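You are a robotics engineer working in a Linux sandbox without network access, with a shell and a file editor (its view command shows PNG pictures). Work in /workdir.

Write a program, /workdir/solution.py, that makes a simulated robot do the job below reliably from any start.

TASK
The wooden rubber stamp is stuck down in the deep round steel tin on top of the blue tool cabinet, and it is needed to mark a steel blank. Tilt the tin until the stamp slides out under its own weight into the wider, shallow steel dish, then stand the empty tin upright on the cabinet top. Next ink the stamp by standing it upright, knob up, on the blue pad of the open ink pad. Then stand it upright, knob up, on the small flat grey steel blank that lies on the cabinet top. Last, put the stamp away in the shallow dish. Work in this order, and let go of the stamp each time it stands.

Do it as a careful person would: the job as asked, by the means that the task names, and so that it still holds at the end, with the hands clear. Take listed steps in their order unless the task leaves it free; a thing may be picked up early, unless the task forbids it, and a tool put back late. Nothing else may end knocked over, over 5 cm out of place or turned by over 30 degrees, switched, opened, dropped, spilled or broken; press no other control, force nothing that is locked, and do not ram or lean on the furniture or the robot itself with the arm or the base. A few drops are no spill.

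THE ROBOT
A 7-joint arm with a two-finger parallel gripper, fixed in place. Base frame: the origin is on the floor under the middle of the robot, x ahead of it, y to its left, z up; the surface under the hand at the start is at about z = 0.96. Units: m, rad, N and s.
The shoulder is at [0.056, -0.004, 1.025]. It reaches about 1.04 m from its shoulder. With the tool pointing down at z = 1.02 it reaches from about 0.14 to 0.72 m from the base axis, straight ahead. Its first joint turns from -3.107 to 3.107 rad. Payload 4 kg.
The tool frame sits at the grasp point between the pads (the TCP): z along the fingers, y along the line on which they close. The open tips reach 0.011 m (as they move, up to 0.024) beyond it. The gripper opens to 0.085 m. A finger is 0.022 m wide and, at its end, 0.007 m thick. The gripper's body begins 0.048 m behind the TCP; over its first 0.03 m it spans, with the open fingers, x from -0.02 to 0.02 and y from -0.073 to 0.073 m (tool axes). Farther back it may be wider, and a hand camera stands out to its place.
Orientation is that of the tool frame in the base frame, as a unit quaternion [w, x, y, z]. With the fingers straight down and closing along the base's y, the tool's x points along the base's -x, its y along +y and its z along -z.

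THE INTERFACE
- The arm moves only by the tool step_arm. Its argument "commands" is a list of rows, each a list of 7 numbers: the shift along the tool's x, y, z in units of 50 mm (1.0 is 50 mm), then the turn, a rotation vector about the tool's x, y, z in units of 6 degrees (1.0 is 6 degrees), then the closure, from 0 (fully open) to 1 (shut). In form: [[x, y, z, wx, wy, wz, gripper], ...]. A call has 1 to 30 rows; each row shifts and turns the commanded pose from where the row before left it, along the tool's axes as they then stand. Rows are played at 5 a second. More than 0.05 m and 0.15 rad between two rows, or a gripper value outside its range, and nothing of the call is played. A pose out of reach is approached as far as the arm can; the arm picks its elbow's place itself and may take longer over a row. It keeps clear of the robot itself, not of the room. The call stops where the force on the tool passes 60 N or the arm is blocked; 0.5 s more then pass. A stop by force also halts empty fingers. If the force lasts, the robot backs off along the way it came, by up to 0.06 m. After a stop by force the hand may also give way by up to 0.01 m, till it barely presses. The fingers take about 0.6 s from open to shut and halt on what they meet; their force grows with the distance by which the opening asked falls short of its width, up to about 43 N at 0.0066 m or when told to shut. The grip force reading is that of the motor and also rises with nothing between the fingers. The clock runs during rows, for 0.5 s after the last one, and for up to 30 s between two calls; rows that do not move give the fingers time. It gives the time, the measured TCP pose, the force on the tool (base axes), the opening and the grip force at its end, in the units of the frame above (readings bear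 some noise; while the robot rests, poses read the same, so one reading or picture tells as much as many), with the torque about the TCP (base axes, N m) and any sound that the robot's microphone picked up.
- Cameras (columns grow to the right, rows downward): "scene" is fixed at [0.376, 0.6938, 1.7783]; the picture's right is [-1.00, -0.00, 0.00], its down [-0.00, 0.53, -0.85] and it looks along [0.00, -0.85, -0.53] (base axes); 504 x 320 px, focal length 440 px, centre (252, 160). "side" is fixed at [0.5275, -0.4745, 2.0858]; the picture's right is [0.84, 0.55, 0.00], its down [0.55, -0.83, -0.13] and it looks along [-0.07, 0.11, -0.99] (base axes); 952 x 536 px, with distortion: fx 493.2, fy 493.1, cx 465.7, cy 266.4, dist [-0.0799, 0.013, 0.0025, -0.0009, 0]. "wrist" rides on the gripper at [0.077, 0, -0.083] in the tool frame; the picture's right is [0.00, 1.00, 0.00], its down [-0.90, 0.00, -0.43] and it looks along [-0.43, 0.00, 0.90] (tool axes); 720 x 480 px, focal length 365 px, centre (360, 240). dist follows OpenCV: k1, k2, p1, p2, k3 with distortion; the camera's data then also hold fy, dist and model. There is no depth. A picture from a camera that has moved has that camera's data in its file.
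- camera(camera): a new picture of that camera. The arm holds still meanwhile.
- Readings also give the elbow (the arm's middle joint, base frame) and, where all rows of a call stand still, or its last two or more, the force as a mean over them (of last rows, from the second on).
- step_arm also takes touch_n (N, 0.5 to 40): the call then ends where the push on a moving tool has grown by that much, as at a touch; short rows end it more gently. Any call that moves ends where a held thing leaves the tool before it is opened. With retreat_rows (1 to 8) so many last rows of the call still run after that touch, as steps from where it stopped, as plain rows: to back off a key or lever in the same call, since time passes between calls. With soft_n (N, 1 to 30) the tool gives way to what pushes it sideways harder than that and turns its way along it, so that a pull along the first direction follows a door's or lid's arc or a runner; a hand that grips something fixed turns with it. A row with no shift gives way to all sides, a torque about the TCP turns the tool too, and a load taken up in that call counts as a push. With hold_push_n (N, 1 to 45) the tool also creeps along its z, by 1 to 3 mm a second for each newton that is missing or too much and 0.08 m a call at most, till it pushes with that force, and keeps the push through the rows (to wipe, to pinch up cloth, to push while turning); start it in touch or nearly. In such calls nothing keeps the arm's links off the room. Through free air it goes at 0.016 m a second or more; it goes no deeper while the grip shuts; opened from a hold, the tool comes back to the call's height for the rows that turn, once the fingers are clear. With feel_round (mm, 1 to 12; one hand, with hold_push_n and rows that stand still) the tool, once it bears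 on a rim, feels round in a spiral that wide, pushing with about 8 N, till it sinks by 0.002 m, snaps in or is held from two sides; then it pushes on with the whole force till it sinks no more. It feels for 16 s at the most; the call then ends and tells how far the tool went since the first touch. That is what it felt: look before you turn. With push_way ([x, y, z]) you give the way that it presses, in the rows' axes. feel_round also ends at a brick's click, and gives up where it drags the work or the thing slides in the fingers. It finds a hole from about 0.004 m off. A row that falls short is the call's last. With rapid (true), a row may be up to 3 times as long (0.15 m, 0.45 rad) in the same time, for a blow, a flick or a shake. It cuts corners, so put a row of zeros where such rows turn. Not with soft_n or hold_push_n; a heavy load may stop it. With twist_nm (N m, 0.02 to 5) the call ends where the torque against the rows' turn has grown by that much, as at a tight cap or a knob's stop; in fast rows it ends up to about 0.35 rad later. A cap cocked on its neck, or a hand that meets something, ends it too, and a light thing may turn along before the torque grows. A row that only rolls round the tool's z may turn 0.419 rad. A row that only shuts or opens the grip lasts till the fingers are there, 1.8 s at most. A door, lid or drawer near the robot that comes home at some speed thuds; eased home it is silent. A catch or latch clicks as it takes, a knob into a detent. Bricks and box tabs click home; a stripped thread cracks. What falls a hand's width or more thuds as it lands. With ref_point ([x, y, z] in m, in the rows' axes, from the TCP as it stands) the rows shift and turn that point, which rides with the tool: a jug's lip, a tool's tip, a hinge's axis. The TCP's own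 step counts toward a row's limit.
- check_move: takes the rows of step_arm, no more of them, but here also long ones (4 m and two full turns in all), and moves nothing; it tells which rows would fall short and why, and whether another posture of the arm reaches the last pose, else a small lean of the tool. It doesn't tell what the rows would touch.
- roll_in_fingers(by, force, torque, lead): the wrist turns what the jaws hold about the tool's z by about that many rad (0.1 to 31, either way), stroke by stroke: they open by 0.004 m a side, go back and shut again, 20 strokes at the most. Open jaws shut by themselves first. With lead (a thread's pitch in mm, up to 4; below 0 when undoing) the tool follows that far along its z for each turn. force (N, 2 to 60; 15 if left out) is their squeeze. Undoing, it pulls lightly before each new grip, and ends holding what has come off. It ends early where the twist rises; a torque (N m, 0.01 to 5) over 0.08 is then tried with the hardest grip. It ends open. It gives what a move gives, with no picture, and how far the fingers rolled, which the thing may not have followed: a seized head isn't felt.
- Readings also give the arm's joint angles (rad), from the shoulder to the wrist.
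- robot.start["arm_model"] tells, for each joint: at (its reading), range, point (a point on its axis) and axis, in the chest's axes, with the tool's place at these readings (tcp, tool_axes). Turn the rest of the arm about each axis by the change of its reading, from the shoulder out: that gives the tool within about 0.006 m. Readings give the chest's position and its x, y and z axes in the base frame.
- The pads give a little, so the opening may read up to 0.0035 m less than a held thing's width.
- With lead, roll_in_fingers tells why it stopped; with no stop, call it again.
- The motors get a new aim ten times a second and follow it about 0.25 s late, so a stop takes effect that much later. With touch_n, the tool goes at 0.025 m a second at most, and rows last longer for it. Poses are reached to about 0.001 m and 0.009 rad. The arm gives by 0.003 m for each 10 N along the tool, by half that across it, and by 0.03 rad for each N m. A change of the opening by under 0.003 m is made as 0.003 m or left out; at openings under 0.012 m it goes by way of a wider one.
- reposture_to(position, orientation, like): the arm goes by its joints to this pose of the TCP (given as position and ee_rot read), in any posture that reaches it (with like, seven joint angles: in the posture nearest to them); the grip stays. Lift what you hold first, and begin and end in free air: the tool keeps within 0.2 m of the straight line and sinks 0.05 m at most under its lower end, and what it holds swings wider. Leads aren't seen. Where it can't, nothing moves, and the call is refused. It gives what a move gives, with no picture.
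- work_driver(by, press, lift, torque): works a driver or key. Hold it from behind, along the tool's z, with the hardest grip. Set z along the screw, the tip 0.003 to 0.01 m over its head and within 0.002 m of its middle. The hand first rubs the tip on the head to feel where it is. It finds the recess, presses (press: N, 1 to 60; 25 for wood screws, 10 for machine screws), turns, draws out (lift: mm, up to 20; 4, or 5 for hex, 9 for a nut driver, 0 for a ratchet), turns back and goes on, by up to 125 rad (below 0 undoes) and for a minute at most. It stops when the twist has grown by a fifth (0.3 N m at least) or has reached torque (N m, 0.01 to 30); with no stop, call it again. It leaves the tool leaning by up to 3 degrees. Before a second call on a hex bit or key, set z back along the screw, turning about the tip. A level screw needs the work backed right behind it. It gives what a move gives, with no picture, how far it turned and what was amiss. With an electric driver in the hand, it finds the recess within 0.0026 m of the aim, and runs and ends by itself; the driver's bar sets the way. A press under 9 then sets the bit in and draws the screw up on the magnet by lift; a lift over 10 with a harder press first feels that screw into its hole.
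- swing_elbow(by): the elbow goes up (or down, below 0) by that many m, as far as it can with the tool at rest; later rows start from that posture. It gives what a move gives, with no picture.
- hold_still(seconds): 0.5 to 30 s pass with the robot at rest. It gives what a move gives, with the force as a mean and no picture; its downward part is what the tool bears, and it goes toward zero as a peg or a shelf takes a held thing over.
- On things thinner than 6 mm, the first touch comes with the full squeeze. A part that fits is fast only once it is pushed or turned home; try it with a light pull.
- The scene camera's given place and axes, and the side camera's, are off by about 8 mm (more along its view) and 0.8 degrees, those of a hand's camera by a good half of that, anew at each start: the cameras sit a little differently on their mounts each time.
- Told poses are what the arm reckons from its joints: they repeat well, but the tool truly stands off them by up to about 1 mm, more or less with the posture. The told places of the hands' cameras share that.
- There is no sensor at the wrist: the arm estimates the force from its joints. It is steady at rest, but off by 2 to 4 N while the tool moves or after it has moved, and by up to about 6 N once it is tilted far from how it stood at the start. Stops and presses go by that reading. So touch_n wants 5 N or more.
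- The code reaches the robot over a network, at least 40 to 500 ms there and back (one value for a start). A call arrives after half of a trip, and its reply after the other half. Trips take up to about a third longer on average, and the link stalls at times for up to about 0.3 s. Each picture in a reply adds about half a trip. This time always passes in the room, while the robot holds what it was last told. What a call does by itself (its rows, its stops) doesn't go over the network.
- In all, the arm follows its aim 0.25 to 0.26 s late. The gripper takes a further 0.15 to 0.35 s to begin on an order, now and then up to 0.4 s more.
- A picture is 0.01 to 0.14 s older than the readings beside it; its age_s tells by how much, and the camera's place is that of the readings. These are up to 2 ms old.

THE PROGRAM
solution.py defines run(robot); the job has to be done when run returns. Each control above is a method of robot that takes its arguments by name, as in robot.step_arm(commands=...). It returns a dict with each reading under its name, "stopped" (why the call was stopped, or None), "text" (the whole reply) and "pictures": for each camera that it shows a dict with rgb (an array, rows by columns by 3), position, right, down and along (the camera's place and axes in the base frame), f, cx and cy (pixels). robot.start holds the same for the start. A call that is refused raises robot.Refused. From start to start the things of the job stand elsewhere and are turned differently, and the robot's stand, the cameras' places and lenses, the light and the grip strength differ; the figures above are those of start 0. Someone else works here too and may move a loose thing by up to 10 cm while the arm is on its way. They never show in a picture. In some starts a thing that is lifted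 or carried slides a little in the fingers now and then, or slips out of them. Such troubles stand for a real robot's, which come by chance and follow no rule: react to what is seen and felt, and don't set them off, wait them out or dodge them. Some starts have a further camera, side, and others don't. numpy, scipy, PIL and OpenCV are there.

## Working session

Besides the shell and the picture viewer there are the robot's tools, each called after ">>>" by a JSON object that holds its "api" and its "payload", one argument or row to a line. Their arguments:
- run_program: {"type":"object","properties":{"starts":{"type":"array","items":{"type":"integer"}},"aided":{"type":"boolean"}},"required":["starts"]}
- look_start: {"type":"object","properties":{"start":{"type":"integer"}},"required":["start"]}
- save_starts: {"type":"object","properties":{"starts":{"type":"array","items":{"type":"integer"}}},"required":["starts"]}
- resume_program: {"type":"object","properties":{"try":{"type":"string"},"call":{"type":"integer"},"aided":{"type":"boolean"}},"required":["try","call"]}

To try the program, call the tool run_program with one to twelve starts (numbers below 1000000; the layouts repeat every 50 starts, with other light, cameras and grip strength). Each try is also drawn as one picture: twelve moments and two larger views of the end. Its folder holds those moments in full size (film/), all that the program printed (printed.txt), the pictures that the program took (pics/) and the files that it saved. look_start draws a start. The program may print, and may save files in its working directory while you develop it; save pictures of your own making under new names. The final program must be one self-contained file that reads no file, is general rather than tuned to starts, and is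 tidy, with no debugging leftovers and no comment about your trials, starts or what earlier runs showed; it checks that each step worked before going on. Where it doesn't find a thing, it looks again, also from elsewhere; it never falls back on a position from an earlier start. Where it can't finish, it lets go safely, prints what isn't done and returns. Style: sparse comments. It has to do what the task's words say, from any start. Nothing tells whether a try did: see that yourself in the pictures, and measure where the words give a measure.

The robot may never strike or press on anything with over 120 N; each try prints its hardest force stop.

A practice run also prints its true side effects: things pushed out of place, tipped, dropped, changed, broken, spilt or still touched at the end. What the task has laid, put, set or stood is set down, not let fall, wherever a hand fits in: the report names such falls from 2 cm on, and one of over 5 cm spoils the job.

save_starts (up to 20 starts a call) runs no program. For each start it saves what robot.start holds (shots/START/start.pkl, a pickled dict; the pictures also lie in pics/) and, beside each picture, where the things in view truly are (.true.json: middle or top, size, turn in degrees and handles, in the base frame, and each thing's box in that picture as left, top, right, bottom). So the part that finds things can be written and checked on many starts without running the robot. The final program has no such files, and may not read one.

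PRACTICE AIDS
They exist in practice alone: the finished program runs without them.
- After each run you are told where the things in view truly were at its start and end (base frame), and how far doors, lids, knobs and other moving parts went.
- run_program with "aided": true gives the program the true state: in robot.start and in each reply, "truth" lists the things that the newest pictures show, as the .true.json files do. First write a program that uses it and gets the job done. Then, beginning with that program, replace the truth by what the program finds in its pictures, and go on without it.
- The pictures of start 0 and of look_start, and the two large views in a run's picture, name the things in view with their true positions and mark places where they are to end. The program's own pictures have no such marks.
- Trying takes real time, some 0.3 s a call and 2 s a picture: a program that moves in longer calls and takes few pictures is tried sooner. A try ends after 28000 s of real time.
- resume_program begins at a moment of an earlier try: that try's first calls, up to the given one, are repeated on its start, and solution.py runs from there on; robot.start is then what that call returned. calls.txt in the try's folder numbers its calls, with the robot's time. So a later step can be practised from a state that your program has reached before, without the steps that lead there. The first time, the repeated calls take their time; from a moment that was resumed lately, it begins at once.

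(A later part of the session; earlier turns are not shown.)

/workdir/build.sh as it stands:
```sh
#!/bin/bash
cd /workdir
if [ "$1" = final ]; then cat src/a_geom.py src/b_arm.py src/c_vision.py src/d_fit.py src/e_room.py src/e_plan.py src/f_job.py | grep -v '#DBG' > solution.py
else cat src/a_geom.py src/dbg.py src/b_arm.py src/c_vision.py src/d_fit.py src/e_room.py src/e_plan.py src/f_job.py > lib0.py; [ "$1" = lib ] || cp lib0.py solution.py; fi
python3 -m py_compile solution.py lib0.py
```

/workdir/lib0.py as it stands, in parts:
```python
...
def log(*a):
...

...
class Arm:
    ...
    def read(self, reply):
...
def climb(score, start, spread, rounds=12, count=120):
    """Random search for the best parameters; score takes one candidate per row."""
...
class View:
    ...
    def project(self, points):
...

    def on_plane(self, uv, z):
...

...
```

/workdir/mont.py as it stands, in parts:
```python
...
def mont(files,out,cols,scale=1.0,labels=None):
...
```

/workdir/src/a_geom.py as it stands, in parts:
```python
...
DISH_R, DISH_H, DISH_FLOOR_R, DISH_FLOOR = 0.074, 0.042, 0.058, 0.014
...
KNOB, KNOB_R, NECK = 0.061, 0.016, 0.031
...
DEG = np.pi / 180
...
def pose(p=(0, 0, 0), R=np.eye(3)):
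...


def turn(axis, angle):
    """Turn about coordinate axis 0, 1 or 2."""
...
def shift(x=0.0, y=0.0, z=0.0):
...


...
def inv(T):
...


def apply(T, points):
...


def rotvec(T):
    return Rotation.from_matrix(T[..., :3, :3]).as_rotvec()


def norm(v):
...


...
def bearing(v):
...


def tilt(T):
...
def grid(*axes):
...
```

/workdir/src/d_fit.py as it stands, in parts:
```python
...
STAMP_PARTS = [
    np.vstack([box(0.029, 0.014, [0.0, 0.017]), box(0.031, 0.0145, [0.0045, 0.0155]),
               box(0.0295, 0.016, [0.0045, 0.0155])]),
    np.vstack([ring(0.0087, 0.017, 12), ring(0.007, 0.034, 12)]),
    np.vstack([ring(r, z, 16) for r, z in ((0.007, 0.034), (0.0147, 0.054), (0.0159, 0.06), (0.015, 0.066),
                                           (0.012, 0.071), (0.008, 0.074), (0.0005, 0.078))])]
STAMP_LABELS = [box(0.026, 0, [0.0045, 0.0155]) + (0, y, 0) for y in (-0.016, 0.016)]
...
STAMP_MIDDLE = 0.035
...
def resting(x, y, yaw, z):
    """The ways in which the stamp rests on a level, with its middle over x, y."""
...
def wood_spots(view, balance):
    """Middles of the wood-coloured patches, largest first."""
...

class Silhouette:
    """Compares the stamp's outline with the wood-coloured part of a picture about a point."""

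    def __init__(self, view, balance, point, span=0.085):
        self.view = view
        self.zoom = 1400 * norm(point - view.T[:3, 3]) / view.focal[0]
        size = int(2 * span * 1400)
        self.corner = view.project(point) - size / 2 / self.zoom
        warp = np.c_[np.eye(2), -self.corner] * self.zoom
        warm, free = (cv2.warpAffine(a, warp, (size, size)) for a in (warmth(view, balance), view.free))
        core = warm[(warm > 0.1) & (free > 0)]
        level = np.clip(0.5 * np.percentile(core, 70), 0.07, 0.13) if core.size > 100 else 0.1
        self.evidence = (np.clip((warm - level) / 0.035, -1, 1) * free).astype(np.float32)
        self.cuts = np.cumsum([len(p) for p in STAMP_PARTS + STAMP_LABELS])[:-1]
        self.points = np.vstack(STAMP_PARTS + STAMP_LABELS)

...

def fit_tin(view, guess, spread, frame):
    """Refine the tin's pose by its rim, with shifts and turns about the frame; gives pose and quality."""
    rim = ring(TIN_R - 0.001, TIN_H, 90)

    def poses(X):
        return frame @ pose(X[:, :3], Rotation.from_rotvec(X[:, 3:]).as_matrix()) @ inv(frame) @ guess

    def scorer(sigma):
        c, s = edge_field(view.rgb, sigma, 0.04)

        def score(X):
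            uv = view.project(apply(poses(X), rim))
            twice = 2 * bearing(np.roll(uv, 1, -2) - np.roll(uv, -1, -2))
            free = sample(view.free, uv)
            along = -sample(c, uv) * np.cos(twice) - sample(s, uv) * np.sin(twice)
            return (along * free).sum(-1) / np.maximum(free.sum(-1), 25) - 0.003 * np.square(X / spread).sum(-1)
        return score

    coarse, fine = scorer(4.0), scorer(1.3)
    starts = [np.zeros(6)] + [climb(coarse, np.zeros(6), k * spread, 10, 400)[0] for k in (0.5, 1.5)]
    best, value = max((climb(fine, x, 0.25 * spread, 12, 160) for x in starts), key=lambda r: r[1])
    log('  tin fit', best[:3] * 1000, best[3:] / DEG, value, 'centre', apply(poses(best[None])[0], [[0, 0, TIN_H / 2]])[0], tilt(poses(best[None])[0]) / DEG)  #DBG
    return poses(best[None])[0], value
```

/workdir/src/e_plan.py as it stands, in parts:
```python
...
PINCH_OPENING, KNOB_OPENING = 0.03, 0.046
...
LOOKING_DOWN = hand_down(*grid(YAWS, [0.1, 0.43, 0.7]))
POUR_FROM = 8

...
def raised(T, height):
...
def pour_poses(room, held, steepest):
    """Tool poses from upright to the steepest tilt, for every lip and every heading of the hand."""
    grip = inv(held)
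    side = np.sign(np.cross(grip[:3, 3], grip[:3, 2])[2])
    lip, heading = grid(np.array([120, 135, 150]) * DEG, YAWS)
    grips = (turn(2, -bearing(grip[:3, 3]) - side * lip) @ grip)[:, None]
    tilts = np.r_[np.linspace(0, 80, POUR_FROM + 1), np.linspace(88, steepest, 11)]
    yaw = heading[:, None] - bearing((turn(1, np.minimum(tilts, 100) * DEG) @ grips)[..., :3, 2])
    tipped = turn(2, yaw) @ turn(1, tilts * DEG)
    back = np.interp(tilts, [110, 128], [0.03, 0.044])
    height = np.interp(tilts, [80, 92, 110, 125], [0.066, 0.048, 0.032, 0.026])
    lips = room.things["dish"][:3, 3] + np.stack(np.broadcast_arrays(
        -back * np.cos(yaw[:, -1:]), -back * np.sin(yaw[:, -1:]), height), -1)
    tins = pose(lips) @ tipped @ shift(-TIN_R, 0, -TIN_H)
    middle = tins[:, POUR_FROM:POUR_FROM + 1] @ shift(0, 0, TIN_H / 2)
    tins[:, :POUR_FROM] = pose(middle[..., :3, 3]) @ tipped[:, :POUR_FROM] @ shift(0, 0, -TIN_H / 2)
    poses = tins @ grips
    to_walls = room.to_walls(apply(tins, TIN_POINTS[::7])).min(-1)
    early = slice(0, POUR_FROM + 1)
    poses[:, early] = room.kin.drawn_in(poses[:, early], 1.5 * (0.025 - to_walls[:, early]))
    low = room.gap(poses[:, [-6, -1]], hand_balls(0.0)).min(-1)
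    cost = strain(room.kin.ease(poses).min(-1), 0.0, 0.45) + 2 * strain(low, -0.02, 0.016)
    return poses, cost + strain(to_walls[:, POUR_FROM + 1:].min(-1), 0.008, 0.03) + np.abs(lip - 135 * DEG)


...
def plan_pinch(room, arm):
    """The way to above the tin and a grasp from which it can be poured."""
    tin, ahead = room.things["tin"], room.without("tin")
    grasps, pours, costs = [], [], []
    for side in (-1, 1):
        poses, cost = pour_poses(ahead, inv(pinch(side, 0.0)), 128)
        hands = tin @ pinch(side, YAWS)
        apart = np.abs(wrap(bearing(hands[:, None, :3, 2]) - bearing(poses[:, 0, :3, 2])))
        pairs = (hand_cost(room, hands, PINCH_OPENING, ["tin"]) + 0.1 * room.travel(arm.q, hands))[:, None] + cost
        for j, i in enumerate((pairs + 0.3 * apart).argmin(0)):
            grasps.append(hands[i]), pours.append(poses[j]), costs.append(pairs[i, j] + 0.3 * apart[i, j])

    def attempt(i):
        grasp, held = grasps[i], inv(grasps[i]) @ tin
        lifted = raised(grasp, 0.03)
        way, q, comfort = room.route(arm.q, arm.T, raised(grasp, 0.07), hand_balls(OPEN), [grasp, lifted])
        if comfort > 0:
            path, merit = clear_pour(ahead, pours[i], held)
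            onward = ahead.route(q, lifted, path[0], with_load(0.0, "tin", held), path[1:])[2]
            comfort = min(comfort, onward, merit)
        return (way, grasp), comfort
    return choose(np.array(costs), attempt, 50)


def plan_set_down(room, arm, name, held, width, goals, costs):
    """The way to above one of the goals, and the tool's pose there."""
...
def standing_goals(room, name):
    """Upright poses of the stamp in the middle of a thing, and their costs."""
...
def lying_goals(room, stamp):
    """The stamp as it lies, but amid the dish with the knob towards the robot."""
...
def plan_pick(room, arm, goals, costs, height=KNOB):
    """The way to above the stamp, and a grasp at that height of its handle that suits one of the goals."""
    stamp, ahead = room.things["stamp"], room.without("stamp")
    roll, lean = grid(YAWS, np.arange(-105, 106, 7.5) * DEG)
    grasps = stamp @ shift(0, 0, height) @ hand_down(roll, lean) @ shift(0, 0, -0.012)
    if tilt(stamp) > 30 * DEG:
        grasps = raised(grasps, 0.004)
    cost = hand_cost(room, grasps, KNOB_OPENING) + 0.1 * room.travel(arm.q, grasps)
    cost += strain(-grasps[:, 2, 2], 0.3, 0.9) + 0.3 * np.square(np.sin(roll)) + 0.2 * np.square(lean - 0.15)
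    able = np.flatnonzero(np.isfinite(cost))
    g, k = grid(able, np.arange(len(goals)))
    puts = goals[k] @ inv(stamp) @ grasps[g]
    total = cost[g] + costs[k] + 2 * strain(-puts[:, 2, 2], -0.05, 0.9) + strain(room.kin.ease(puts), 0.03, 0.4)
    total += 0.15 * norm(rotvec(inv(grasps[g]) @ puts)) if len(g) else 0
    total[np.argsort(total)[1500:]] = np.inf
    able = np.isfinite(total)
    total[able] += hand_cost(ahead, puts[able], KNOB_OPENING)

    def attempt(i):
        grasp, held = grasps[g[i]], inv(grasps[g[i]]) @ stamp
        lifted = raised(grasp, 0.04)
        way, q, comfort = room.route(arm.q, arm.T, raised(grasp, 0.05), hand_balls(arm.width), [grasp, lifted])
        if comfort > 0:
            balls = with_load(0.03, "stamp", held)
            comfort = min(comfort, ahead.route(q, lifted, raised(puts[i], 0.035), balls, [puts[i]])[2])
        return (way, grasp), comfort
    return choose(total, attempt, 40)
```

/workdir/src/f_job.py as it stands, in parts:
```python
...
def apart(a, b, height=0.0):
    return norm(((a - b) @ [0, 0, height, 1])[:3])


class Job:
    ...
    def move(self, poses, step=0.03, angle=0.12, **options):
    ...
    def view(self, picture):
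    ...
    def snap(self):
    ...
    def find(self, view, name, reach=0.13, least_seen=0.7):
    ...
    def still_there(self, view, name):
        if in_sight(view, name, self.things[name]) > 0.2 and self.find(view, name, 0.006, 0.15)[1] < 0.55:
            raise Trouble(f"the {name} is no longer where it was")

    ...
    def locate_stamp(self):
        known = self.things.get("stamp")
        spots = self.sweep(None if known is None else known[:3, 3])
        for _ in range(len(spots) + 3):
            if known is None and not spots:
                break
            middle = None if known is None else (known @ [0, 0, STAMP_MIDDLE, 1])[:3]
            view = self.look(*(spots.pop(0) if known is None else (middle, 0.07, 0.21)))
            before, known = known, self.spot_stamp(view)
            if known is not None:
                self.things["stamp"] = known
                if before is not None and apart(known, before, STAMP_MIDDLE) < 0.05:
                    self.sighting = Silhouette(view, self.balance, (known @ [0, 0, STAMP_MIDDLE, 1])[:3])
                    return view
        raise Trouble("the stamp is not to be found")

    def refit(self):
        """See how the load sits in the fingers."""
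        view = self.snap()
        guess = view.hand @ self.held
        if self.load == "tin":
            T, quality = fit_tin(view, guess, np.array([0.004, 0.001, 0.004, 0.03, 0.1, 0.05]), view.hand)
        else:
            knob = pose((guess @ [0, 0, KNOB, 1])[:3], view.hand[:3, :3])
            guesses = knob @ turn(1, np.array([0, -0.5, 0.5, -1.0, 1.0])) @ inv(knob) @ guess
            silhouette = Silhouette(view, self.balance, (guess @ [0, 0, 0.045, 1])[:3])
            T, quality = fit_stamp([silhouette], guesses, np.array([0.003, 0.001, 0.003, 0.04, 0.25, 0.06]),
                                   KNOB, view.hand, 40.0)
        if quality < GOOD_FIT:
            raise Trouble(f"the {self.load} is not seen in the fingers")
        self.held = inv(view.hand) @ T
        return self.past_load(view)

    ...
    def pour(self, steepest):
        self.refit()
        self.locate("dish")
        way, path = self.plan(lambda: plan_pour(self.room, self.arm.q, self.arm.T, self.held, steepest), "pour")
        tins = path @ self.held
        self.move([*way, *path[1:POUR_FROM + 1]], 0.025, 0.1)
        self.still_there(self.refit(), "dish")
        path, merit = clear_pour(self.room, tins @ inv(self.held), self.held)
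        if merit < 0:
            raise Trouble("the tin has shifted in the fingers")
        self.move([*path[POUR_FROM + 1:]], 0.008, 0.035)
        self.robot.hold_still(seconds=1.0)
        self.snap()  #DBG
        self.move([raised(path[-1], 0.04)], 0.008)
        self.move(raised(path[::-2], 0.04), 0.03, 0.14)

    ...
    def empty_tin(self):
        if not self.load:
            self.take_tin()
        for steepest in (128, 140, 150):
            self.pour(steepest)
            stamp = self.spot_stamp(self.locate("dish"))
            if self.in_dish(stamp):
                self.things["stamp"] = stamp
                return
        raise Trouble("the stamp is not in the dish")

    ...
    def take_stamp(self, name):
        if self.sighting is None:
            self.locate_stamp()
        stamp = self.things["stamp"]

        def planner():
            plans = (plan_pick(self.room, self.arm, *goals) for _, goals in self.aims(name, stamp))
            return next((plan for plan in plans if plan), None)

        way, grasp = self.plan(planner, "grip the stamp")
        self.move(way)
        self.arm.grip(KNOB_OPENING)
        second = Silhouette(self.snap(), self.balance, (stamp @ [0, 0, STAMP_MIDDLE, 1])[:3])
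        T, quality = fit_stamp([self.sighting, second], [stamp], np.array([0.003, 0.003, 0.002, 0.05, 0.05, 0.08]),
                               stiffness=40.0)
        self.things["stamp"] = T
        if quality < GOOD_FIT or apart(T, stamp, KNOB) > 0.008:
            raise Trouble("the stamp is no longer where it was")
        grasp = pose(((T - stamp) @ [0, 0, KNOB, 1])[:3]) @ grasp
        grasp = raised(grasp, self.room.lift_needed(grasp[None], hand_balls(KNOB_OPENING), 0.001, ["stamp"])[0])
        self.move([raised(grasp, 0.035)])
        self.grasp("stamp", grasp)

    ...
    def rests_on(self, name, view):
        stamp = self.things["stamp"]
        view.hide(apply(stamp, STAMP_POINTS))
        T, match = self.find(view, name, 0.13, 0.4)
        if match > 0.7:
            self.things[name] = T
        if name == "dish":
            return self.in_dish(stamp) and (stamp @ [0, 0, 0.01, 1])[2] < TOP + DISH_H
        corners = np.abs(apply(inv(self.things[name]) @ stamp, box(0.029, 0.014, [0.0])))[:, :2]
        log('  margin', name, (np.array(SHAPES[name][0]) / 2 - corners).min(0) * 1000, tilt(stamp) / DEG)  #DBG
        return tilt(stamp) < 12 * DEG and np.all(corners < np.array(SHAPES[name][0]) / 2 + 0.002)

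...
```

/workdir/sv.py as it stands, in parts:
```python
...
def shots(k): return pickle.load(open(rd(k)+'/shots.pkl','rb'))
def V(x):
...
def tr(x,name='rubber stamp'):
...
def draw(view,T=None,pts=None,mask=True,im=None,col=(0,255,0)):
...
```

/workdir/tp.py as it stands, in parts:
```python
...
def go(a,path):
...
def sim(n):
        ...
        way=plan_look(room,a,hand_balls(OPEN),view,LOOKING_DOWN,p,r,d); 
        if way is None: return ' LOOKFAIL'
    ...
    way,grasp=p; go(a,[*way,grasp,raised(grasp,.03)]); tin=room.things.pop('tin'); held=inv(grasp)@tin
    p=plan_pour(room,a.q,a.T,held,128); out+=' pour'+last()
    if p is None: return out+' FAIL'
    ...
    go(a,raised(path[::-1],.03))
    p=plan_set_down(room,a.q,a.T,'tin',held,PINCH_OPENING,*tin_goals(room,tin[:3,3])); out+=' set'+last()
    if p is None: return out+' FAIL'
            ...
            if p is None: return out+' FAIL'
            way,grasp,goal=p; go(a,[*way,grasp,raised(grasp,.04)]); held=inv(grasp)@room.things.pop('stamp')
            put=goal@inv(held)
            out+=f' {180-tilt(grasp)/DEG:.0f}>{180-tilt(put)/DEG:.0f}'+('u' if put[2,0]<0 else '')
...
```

View /workdir/v/m1.png

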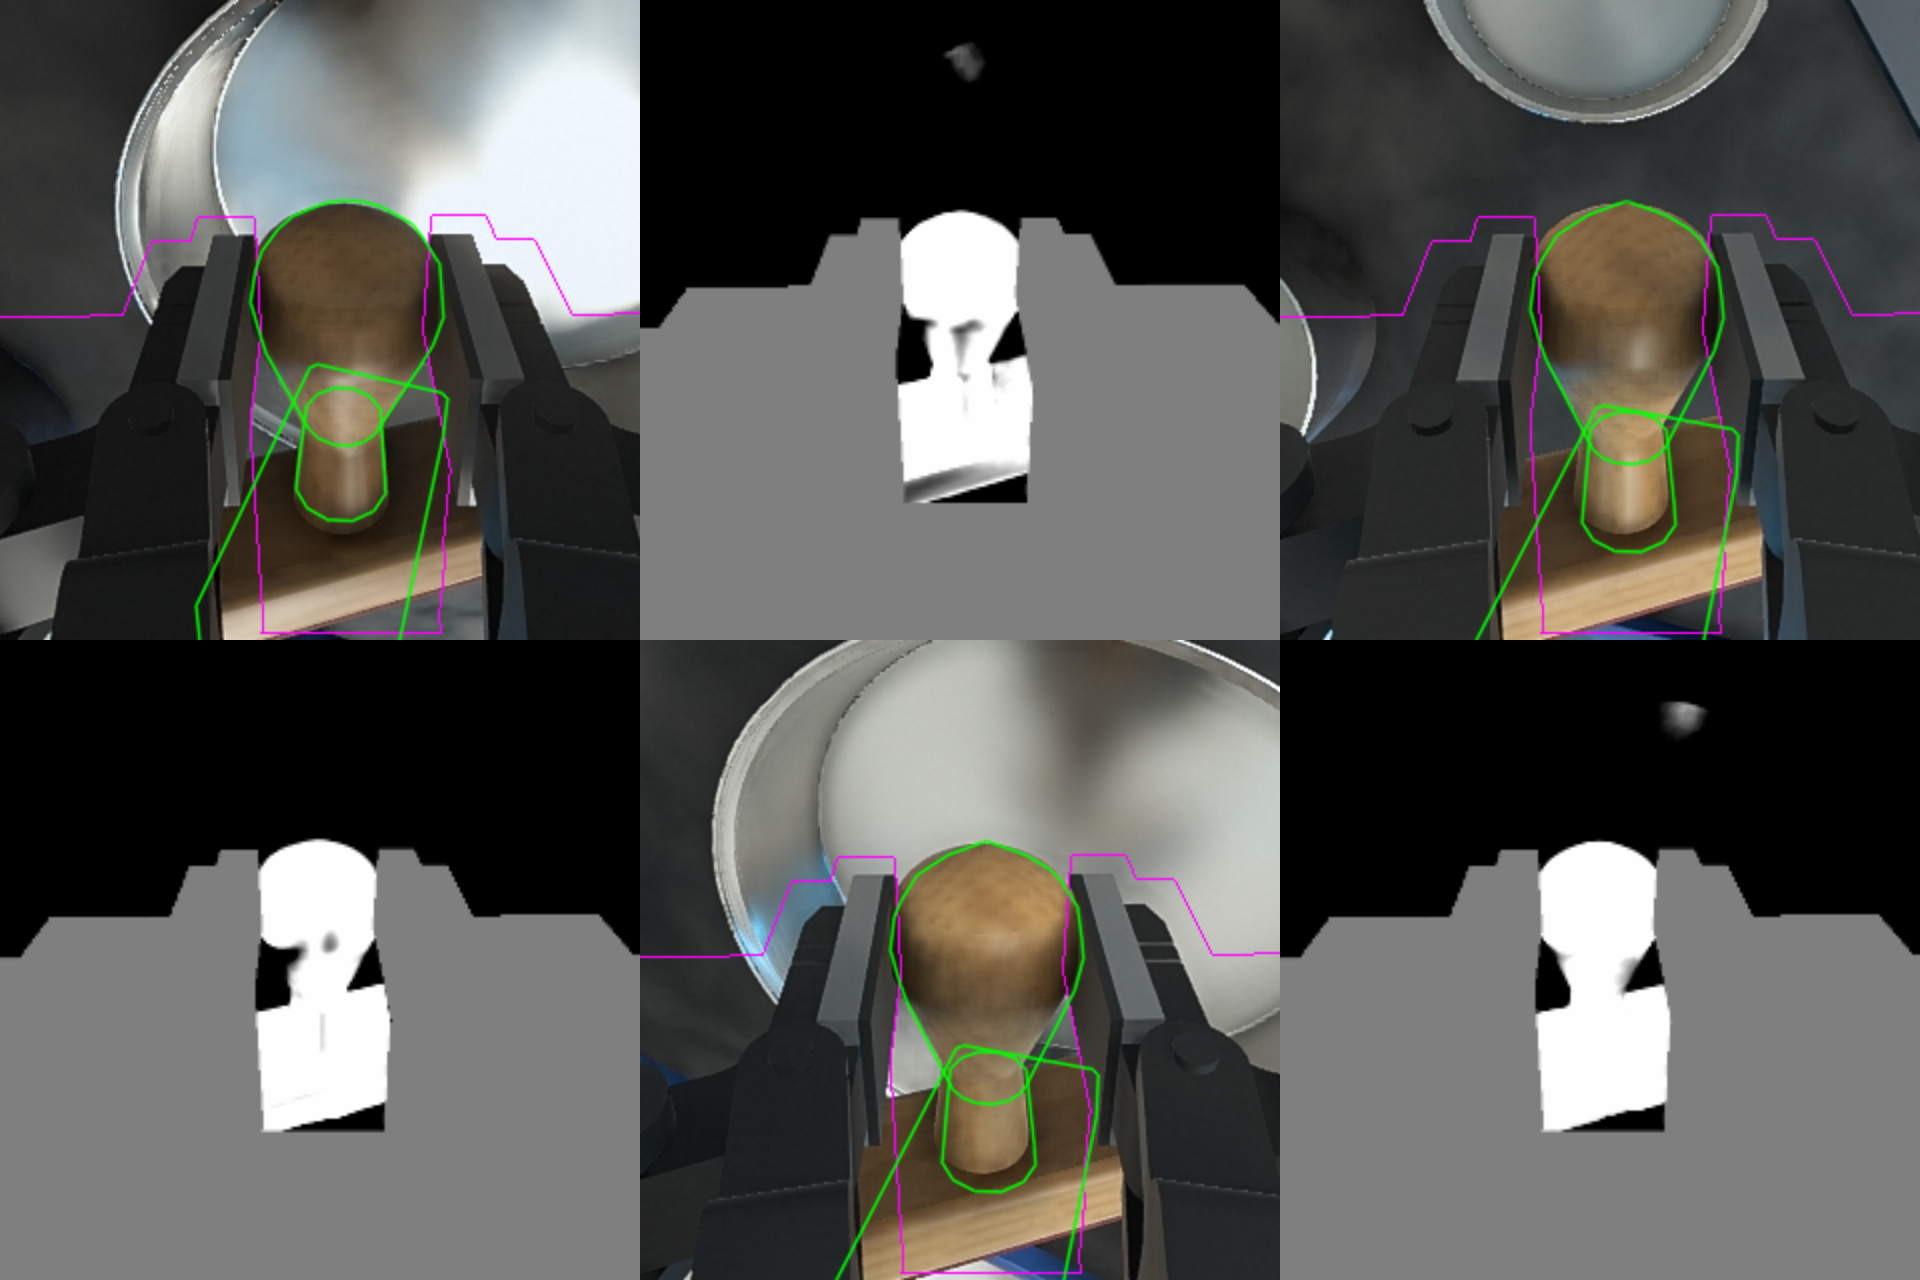

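```bash
cd /workdir; python3 - <<'E'
p='src/d_fit.py'; s=open(p).read()
old=s[s.index('        self.evidence = '):s.index('def fit_tin')]
new='''        self.evidence = (np.clip((warm - level) / 0.035, -1, 1) * self.free).astype(np.float32)

    def masks(self, poses):
        """The stamp's silhouettes, with the value 2 on the side that may bear the label."""
        cuts = np.cumsum([len(p) for p in STAMP_PARTS + STAMP_LABELS])[:-1]
        uv = (self.view.project(apply(poses, np.vstack(STAMP_PARTS + STAMP_LABELS))) - self.corner) * self.zoom
        facing = (inv(poses) @ self.view.T[:, 3])[:, 1] > 0
        for points, side in zip((np.clip(uv, -2000, 2000) * 16).astype(np.int32), facing):
            block, neck, knob, *labels = np.split(points, cuts)
            mask = np.zeros(self.evidence.shape, np.uint8)
            for part, value in ((block, 1), (labels[int(side)], 2), (neck, 1), (knob, 1)):
                cv2.fillConvexPoly(mask, cv2.convexHull(part), value, cv2.LINE_8, 4)
            yield mask

    def match(self, poses):
        return np.array([total(self.evidence, m) - min(total(self.evidence, m & 2), 0) for m in self.masks(poses)])

    def quality(self, T):
        wood = next(self.masks(T[None])) & 1
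        return total(self.evidence, wood) / max(total(self.free, wood), 0.3 * wood.sum(), 1)


def rolled(T):
    return T @ turn(2, np.array([0, -25, 25, -55, 55, 90]) * DEG)


def fit_stamp(silhouettes, guesses, spread, stiffness, pivot=STAMP_MIDDLE, frame=np.eye(4)):
    """Refine the guesses by shifts and turns along the frame's axes; gives the best pose and its quality."""
    results = []
    for n, guess in enumerate(guesses):
        at = pose(along(guess, pivot), frame[:3, :3])

        def poses(X):
            return at @ pose(X[:, :3], Rotation.from_rotvec(X[:, 3:]).as_matrix()) @ inv(at) @ guess

        def score(X):
            return sum(s.match(poses(X)) for s in silhouettes) - stiffness * np.square(X / spread).sum(-1)

        best, value = climb(score, np.zeros(6), spread, 14, 72)
        results.append((value + 3 * stiffness * (n == 0), poses(best[None])[0]))
    T = max(results, key=lambda r: r[0])[1]
    quality = min(s.quality(T) for s in silhouettes)
    log('  stamp fit', along(T, 0.039), along(T, KNOB), 'tilt', round(tilt(T) / DEG), 'yaw', round(bearing(T[:3, 0]) / DEG), 'xz', T[2, 0], 'q', quality, [int(r[0]) for r in results])  #DBG
    return T, quality


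def spot_stamp(view, balance, point, level):
    """The stamp's pose from one picture, given a point near its middle and the level that it rests on."""
    silhouette = Silhouette(view, balance, point)
    offsets = np.arange(-0.016, 0.017, 0.008)
    dx, dy, yaw = grid(offsets, offsets, np.arange(0, 360, 15) * DEG)
    guesses = [poses[silhouette.match(poses).argmax()] for poses in resting(point[0] + dx, point[1] + dy, yaw, level)]
    spread = np.array([0.005, 0.005, 0.002, 0.06, 0.06, 0.15])
    T, quality = fit_stamp([silhouette], guesses, spread, 15.0)
    if quality > 0.3 and tilt(T) > 30 * DEG:
        T, quality = fit_stamp([silhouette], rolled(T), spread * [0.5, 0.5, 0.5, 2, 2, 1], 15.0)
    return T, quality


'''
s=s.replace(old,new)
s=s.replace("warm, free = (cv2.warpAffine","warm, self.free = (cv2.warpAffine").replace("(free > 0)]","(self.free > 0)]")
s=s.replace('''class Silhouette:''','''def total(image, mask):
    return cv2.mean(image, mask)[0] * cv2.countNonZero(mask)


class Silhouette:''')
open(p,'w').write(s)

p='src/a_geom.py'; s=open(p).read()
s=s.replace('''def rotvec(T):''','''def along(T, height):
    """The point at that height on the pose's z axis."""
    return T[..., :3, 3] + height * T[..., :3, 2]


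def rotvec(T):''')
open(p,'w').write(s)

p='src/f_job.py'; s=open(p).read()
s=s.replace("    return norm(((a - b) @ [0, 0, height, 1])[:3])","    return norm(along(a - b, height))")
s=s.replace("(known @ [0, 0, STAMP_MIDDLE, 1])[:3]","along(known, STAMP_MIDDLE)").replace("(guess @ [0, 0, KNOB, 1])[:3]","along(guess, KNOB)").replace("(guess @ [0, 0, 0.045, 1])[:3]","along(guess, 0.045)").replace("(stamp @ [0, 0, STAMP_MIDDLE, 1])[:3]","along(stamp, STAMP_MIDDLE)").replace("((T - stamp) @ [0, 0, KNOB, 1])[:3]","along(T - stamp, KNOB)").replace("(stamp @ [0, 0, 0.01, 1])[2]","along(stamp, 0.01)[2]")
s=s.replace('''            T, quality = fit_stamp([silhouette], guesses, np.array([0.003, 0.001, 0.003, 0.04, 0.25, 0.06]),
                                   KNOB, view.hand, 40.0)''','''            T, quality = fit_stamp([silhouette], [*guesses, *rolled(guess)[1:]],
                                   np.array([0.003, 0.001, 0.003, 0.05, 0.25, 0.06]), 40.0, KNOB, view.hand)''')
s=s.replace('''        T, quality = fit_stamp([self.sighting, second], [stamp], np.array([0.003, 0.003, 0.002, 0.05, 0.05, 0.08]),
                               stiffness=40.0)''','''        T, quality = fit_stamp([self.sighting, second], rolled(stamp),
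                               np.array([0.003, 0.003, 0.003, 0.08, 0.08, 0.08]), 30.0)''')
s=s.replace('''        self.move([raised(path[-1], 0.04)], 0.008)
        self.move(raised(path[::-2], 0.04), 0.03, 0.14)''','''        away = shift(*(-0.03 * tins[-1, :2, 2]), 0.03)
        self.move([away @ path[-1]], 0.008)
        self.snap()  #DBG
        self.move(raised(path[-3::-2], 0.04), 0.03, 0.14)''')
s=s.replace("(128, 140, 150)","(STEEPEST, 135, 150)")
s=s.replace("self.things[name]) > 0.2 and self.find(view, name, 0.006, 0.15)","self.things[name]) > 0.12 and self.find(view, name, 0.006, 0.1)")
open(p,'w').write(s)

p='src/e_plan.py'; s=open(p).read()
s=s.replace("POUR_FROM = 8","POUR_FROM, STEEPEST = 8, 124")
s=s.replace("0.0)), 128)","0.0)), STEEPEST)")
old=s[s.index("    tilts = np.r_"):s.index("    yaw = heading")]
s=s.replace(old,'''    tilts = np.r_[np.linspace(0, 80, POUR_FROM + 1), 88, 95, 101, 106, 111, np.linspace(116, steepest, 6)]
    back = np.r_[np.full(len(tilts) - 6, 0.01), np.linspace(0.01, 0.06, 6)]
''')
s=s.replace('''    back = np.interp(tilts, [110, 128], [0.03, 0.044])
    height = np.interp(tilts, [80, 92, 110, 125], [0.066, 0.048, 0.032, 0.026])
''','''    height = np.maximum(0.047 - (DISH_R - back) * np.tan((np.maximum(tilts, 78) - 90) * DEG), 0.026)
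''')
s=s.replace("poses[:, [-6, -1]]","poses[:, [-6, -3, -1]]")
s=s.replace("0.2 * np.square(lean - 0.15)","0.1 * np.abs(lean) + 0.4 * np.maximum(lean - 0.3, 0)")
open(p,'w').write(s)
s=open('tp.py').read()
s=s.replace("held,128)","held,STEEPEST)").replace("plan_set_down(room,a.q,a.T,","plan_set_down(room,a,")
s=s.replace("way,grasp,goal=p; go(a,[*way,grasp,raised(grasp,.04)]); held=inv(grasp)@room.things.pop('stamp')\n            put=goal@inv(held)","""way,grasp=p; go(a,[*way,grasp,raised(grasp,.04)]); held=inv(grasp)@room.things.pop('stamp')
            for kind,goals in enumerate([standing_goals(room,name),standing_goals(room,'dish'),lying_goals(room,S)]):
                p=plan_set_down(room,a,'stamp',held,KNOB_OPENING,*goals)
                if p: break
            if p is None: return out+' SETFAIL'
            put=p[1]; goal=put@held; done=kind==0""")
s=s.replace("""            p=plan_set_down(room,a,'stamp',held,KNOB_OPENING,goal[None],np.zeros(1))
            if p is None: return out+' SETFAIL'
""","")
open('tp.py','w').write(s)
E
./build.sh; cat > t9.py <<'E'
from sv import *
S=shots(9); ims=[]
x=S[12]; v=V(x); t0=time.time(); T,q=spot_stamp(v,x[7],v.on_plane(wood_spots(v,x[7])[0],.999),.974); print(time.time()-t0); ims.append(draw(v,T))
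s1=Silhouette(v,x[7],along(T,.035)); x=S[13]; v=V(x); s2=Silhouette(v,x[7],along(T,.035)); t0=time.time()
T,q=fit_stamp([s1,s2],rolled(T),np.array([0.003, 0.003, 0.003, 0.08, 0.08, 0.08]), 30.0); print(time.time()-t0); ims.append(draw(v,T))
print(tr(x))
for i in (15,17):
    x=S[i-1]; view=V(x); guess=view.hand@x[5] if i==17 else raised(T,.03)
    knob = pose(along(guess, KNOB), view.hand[:3, :3])
    guesses = knob @ turn(1, np.array([0, -0.5, 0.5, -1.0, 1.0])) @ inv(knob) @ guess
    T2,q=fit_stamp([Silhouette(view, x[7], along(guess, 0.045))], [*guesses, *rolled(guess)[1:]],np.array([0.003, 0.001, 0.003, 0.05, 0.25, 0.06]), 40.0, KNOB, view.hand)
    ims.append(draw(view,T2)); print(tr(x))
mont(ims,'v/m1.png',2,1)
E
python3 t9.py; export OMP_NUM_THREADS=1 OPENBLAS_NUM_THREADS=1; timeout 570 python3 tp.py | sed 's/| blank.*q3/q3/' | cut -c1-200
```

```text
  stamp fit [0.52, -0.315, 0.989] [0.53, -0.334, 0.988] tilt 93 yaw 27 xz 0.005 q 0.843 [1961, 4283, 3595]
  stamp fit [0.52, -0.314, 0.989] [0.53, -0.333, 0.985] tilt 100 yaw 26 xz 0.067 q 0.903 [4412, 4353, 4411, 4228, 4358, 3891]
1.0636608600616455
  stamp fit [0.52, -0.314, 0.992] [0.53, -0.333, 0.987] tilt 104 yaw 21 xz 0.428 q 0.748 [9204, 8935, 9225, 8216, 8663, 7238]
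1.1285741329193115
{'name': 'rubber stamp', 'centre': [0.521, -0.314, 0.995], 'size': [0.062, 0.032, 0.078], 'yaw': 21.0, 'tilt': 105, 'foot_top_z': [0.958, 1.031], 'handles': [[0.531, -0.333, 0.989]]}
  stamp fit [0.519, -0.313, 1.021] [0.529, -0.331, 1.016] tilt 104 yaw 22 xz 0.429 q 0.874 [3748, 3471, 3473, 3184, 3004, 3534, 3542, 3246, 3419, 3179]
{'name': 'rubber stamp', 'centre': [0.521, -0.315, 1.024], 'size': [0.062, 0.032, 0.078], 'yaw': 21.0, 'tilt': 105, 'foot_top_z': [0.988, 1.06], 'handles': [[0.531, -0.333, 1.019]]}
  stamp fit [0.495, -0.336, 1.026] [0.475, -0.343, 1.023] tilt 99 yaw 104 xz -0.56 q 0.898 [3829, 3550, 3570, 3664, 3260, 3793, 3502, 3897, 3482, 3578]
{'name': 'rubber stamp', 'centre': [0.494, -0.337, 1.029], 'size': [0.062, 0.032, 0.078], 'yaw': -76.0, 'tilt': 99, 'foot_top_z': [0.993, 1.066], 'handles': [[0.474, -0.344, 1.026]]}
0: pinch[67/1 c0.28 k0.2] pour[34/1 c0.36 k0.1] lip26,42 dir-101 set[342/1 c0.41 k0.2] d10 | pad[51/5 c0.14 k1.6] 30>60u q3=0.93 2s
1: pinch[74/2 c0.20 k0.2] pour[39/1 c0.36 k0.1] lip26,42 dir-106 set[410/1 c0.48 k0.8] d21 | pad[26/4 c0.16 k2.3] 30>60u q3=0.74 3s
2: pinch[74/1 c0.36 k0.1] pour[36/1 c0.36 k0.1] lip26,42 dir87 set[421/1 c0.44 k0.4] d45 | pad[41/1 c0.46 k1.4] 30>60u q3=-0.39 1s
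3: pinch[66/2 c0.25 k0.3] pour[34/1 c0.36 k0.1] lip26,42 dir-127 set[369/1 c0.33 k0.6] d55 | pad[22/1 c0.29 k1.8] 38>52u q3=0.70 2s
4: pinch[71/1 c0.36 k0.1] pour[34/1 c0.36 k0.1] lip26,42 dir84 set[424/1 c0.51 k0.6] d15 | pad[34/1 c0.54 k1.8] 30>60u q3=0.26 1s
5: pinch[66/1 c0.36 k0.2] pour[33/1 c0.36 k0.2] lip26,42 dir91 set[373/1 c0.63 k0.3] d17 | pad[8/7 c0.12 k4.1] 15>90 q3=0.59 3s
6: pinch[68/1 c0.36 k0.2] pour[35/1 c0.36 k0.1] lip26,42 dir71 set[379/1 c0.51 k0.4] d30 | pad[26/1 c0.26 k1.7] 30>60u q3=0.19 2s
7: pinch[73/2 c0.26 k0.2] pour[37/1 c0.36 k0.2] lip26,42 dir-112 set[330/1 c0.40 k1.1] d28 | pad[70/1 c0.39 k1.9] 30>60u q3=0.75 2s
8: pinch[17/4 c0.20 k0.3] pour[6/2 c0.24 k0.4] lip26,42 dir-81 set[386/1 c0.23 k0.2] d10 | pad[15/3 c0.18 k4.0] 21>75 q3=1.41 6s
9: pinch[73/1 c0.36 k0.1] pour[35/1 c0.36 k0.1] lip26,42 dir75 set[397/1 c0.48 k0.2] d22 | pad[14/13 c0.07 k2.9] 17>82 q3=-0.05 5s
10: pinch[29/1 c0.36 k0.2] pour[14/1 c0.36 k0.1] lip26,42 dir99 set[437/1 c0.44 k0.8] d30 | pad[12/4 c0.16 k3.8] 17>82 q3=-0.86 3s
11: pinch[34/2 c0.24 k0.3] pour[18/1 c0.24 k0.3] lip26,42 dir115 set[421/1 c0.40 k0.5] d25 | pad[32/1 c0.62 k1.7] 38>53u q3=1.14 3s
12: pinch[51/2 c0.25 k0.3] pour[25/1 c0.25 k0.3] lip26,42 dir115 set[412/1 c0.40 k0.8] d18 | pad[45/1 c0.56 k1.6] 30>60u q3=0.86 3s
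13: pinch[63/1 c0.36 k0.1] pour[30/1 c0.36 k0.1] lip26,42 dir87 set[390/1 c0.47 k0.4] d36 | pad[4/4 c0.17 k5.1] 15>90 q3=-0.11 3s
14: pinch[42/1 c0.36 k0.3] pour[22/1 c0.36 k0.3] lip26,42 dir124 set[372/1 c0.45 k0.4] d30 | pad[9/1 c0.21 k2.2] 30>60u q3=0.96 2s
15: pinch[62/1 c0.36 k0.1] pour[30/1 c0.36 k0.1] lip26,42 dir101 set[393/1 c0.49 k0.4] d33 | pad[24/1 c0.31 k1.8] 22>68u q3=-0.56 2s
16: pinch[68/2 c0.26 k0.3] pour[35/1 c0.36 k0.1] lip26,42 dir-103 set[420/1 c0.40 k0.8] d15 | pad[50/10 c0.07 k1.6] 22>67u q3=1.22 4s
17: pinch[27/1 c0.36 k0.2] pour[14/1 c0.36 k0.2] lip26,42 dir95 set[431/1 c0.54 k0.8] d13 | pad[34/1 c0.21 k2.4] 22>68u q3=-0.24 2s
18: pinch[73/3 c0.18 k0.3] pour[38/3 c0.18 k0.3] lip26,42 dir-85 set[338/1 c0.46 k0.8] d57 | pad[39/2 c0.33 k1.8] 22>68u q3=1.33 6s
19: pinch[63/1 c0.36 k0.3] pour[30/1 c0.36 k0.1] lip26,42 dir93 set[395/1 c0.43 k0.6] d60 | pad[44/1 c0.40 k1.5] 30>60u q3=-0.92 2s
20: pinch[69/1 c0.36 k0.1] pour[33/1 c0.36 k0.1] lip26,42 dir85 set[408/1 c0.42 k0.3] d23 | pad[49/1 c0.34 k1.5] 30>60u q3=-0.33 2s
21: pinch[69/1 c0.36 k0.2] pour[33/1 c0.35 k0.1] lip26,42 dir83 set[391/1 c0.39 k0.4] d23 | pad[49/2 c0.21 k1.7] 30>60u q3=-0.58 6s
22: pinch[69/3 c0.22 k0.2] pour[36/1 c0.36 k0.2] lip26,42 dir-114 set[285/1 c0.32 k2.8] d220 | pad[12/1 c0.40 k2.6] 30>60u q3=0.97 3s
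23: pinch[17/2 c0.36 k0.3] pour[11/2 c0.36 k0.3] lip26,42 dir128 set[393/1 c0.37 k0.4] d27 | pad[48/5 c0.34 k1.7] 22>68u q3=0.76 3s
24: pinch[72/1 c0.36 k0.2] pour[35/1 c0.36 k0.1] lip26,42 dir80 set[388/6 c0.33 k1.3] d50 | pad[41/13 c0.02 k1.5] 30>60u q3=1.09 7s
25: pinch[71/1 c0.36 k0.3] pour[34/1 c0.36 k0.1] lip26,42 dir83 set[399/1 c0.53 k0.7] d13 | pad[18/1 c0.39 k1.7] 30>60u q3=-0.11 1s
26: pinch[7/4 c0.17 k0.3] pour[7/4 c0.17 k0.2] lip26,42 dir124 set[409/1 c0.21 k0.3] d11 | pad[9/10 c0.00 k3.9] VIA[11/12 c0.00 k3.9] LAY[25/1 c0.35 k2.5] 15>15u | pad[44/1 c0.62 k1.5] 30>60u q3=-0.80
27: pinch[70/2 c0.25 k0.3] pour[34/1 c0.25 k0.3] lip26,42 dir114 set[430/1 c0.41 k0.6] d4 | pad[35/1 c0.56 k1.9] 30>60u q3=1.20 2s
28: pinch[59/1 c0.33 k0.2] pour[30/1 c0.33 k0.1] lip26,42 dir-88 set[409/1 c0.39 k0.7] d27 | pad[5/6 c0.12 k4.3] 17>82 q3=1.11 4s
29: pinch[72/1 c0.34 k0.3] pour[36/1 c0.35 k0.2] lip26,42 dir-111 set[395/1 c0.62 k0.4] d13 | pad[75/1 c0.53 k1.4] 30>60u q3=-1.13 1s
30: pinch[68/1 c0.36 k0.2] pour[35/1 c0.36 k0.0] lip26,42 dir-98 set[404/1 c0.44 k0.3] d27 | pad[52/1 c0.23 k1.6] 30>60u q3=0.19 1s
31: pinch[73/2 c0.36 k0.2] pour[38/1 c0.36 k0.0] lip26,42 dir-100 set[402/1 c0.45 k0.4] d38 | pad[39/1 c0.29 k1.9] 30>60u q3=0.65 2s
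32: pinch[69/2 c0.25 k0.2] pour[36/1 c0.36 k0.2] lip26,42 dir-113 set[304/1 c0.38 k1.0] d10 | pad[49/1 c0.33 k1.3] 30>60u q3=0.98 1s
33: pinch[69/2 c0.23 k0.2] pour[36/1 c0.23 k0.1] lip26,42 dir-83 set[392/1 c0.37 k0.6] d53 | pad[35/15 c0.29 k3.2] 21>75 q3=0.04 4s
34: pinch[59/1 c0.36 k0.1] pour[30/1 c0.36 k0.1] lip26,42 dir74 set[413/1 c0.46 k0.3] d16 | pad[48/1 c0.36 k1.5] 38>52u q3=0.04 1s
35: pinch[60/2 c0.32 k0.3] pour[29/1 c0.36 k0.2] lip26,42 dir65 set[383/1 c0.54 k0.6] d7 | pad[53/3 c0.27 k1.5] 30>60u q3=0.43 3s
36: pinch[71/1 c0.36 k0.2] pour[37/1 c0.36 k0.0] lip26,42 dir-96 set[327/1 c0.52 k0.6] d61 | pad[71/1 c0.35 k1.3] 30>60u q3=-0.15 1s
37: pinch[71/1 c0.36 k0.2] pour[35/1 c0.36 k0.1] lip26,42 dir74 set[365/1 c0.61 k0.5] d50 | pad[4/5 c0.00 k3.8] VIA[36/8 c0.10 k3.4] 0>90 | pad[377/1 c0.36 k0.7] 30>30 q3=-0.99 4s
38: pinch[60/1 c0.29 k0.3] pour[30/1 c0.36 k0.3] lip26,42 dir-89 set[357/1 c0.48 k0.5] d28 | pad[72/1 c0.31 k1.9] 22>68u q3=1.06 2s
39: pinch[69/1 c0.36 k0.2] pour[33/1 c0.36 k0.1] lip26,42 dir100 set[347/1 c0.54 k0.9] d25 | pad[38/1 c0.56 k1.7] 22>68u q3=-0.31 1s
40: pinch[61/1 c0.36 k0.2] pour[30/1 c0.36 k0.2] lip26,42 dir107 set[383/1 c0.34 k0.4] d35 | pad[8/1 c0.25 k4.1] 17>82 q3=-0.02 1s
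41: pinch[56/5 c0.22 k0.3] pour[28/1 c0.22 k0.3] lip26,42 dir-106 set[362/1 c0.47 k0.2] d6 | pad[21/1 c0.28 k2.8] 30>60u q3=1.25 5s
42: pinch[19/4 c0.18 k0.3] pour[8/3 c0.32 k0.4] lip26,42 dir-81 set[408/1 c0.36 k0.5] d14 | pad[10/2 c0.28 k4.4] 17>82 q3=0.20 5s
43: pinch[72/1 c0.36 k0.3] pour[36/1 c0.36 k0.1] lip26,42 dir85 set[426/1 c0.54 k0.5] d12 | pad[45/1 c0.40 k1.6] 22>68u q3=1.02 1s
44: pinch[63/1 c0.36 k0.3] pour[32/1 c0.36 k0.1] lip26,42 dir-127 set[371/1 c0.40 k0.5] d31 | pad[49/1 c0.21 k1.7] 30>60 q3=0.27 1s
45: pinch[64/1 c0.36 k0.3] pour[32/1 c0.36 k0.1] lip26,42 dir-103 set[345/1 c0.45 k0.3] d20 | pad[7/1 c0.27 k2.6] 30>60u q3=0.89 1s
46: pinch[71/1 c0.21 k0.3] pour[34/2 c0.25 k0.4] lip26,42 dir93 set[425/1 c0.34 k1.0] d12 | pad[33/2 c0.23 k2.1] 30>60u q3=0.82 4s
47: pinch[71/1 c0.35 k0.3] pour[35/1 c0.36 k0.2] lip26,42 dir86 set[394/1 c0.63 k0.4] d7 | pad[37/3 c0.18 k2.0] 30>60u q3=0.22 2s
48: pinch[77/3 c0.24 k0.3] pour[38/1 c0.36 k0.1] lip26,42 dir-114 set[247/1 c0.60 k1.0] d65 | pad[58/1 c0.24 k1.6] 30>60u q3=0.99 3s
49: pinch[4/3 c0.21 k0.6] pour[4/3 c0.21 k0.5] lip26,42 dir121 set[411/1 c0.42 k0.5] d29 | pad[36/1 c0.42 k1.7] 22>68u q3=-0.39 4s
```

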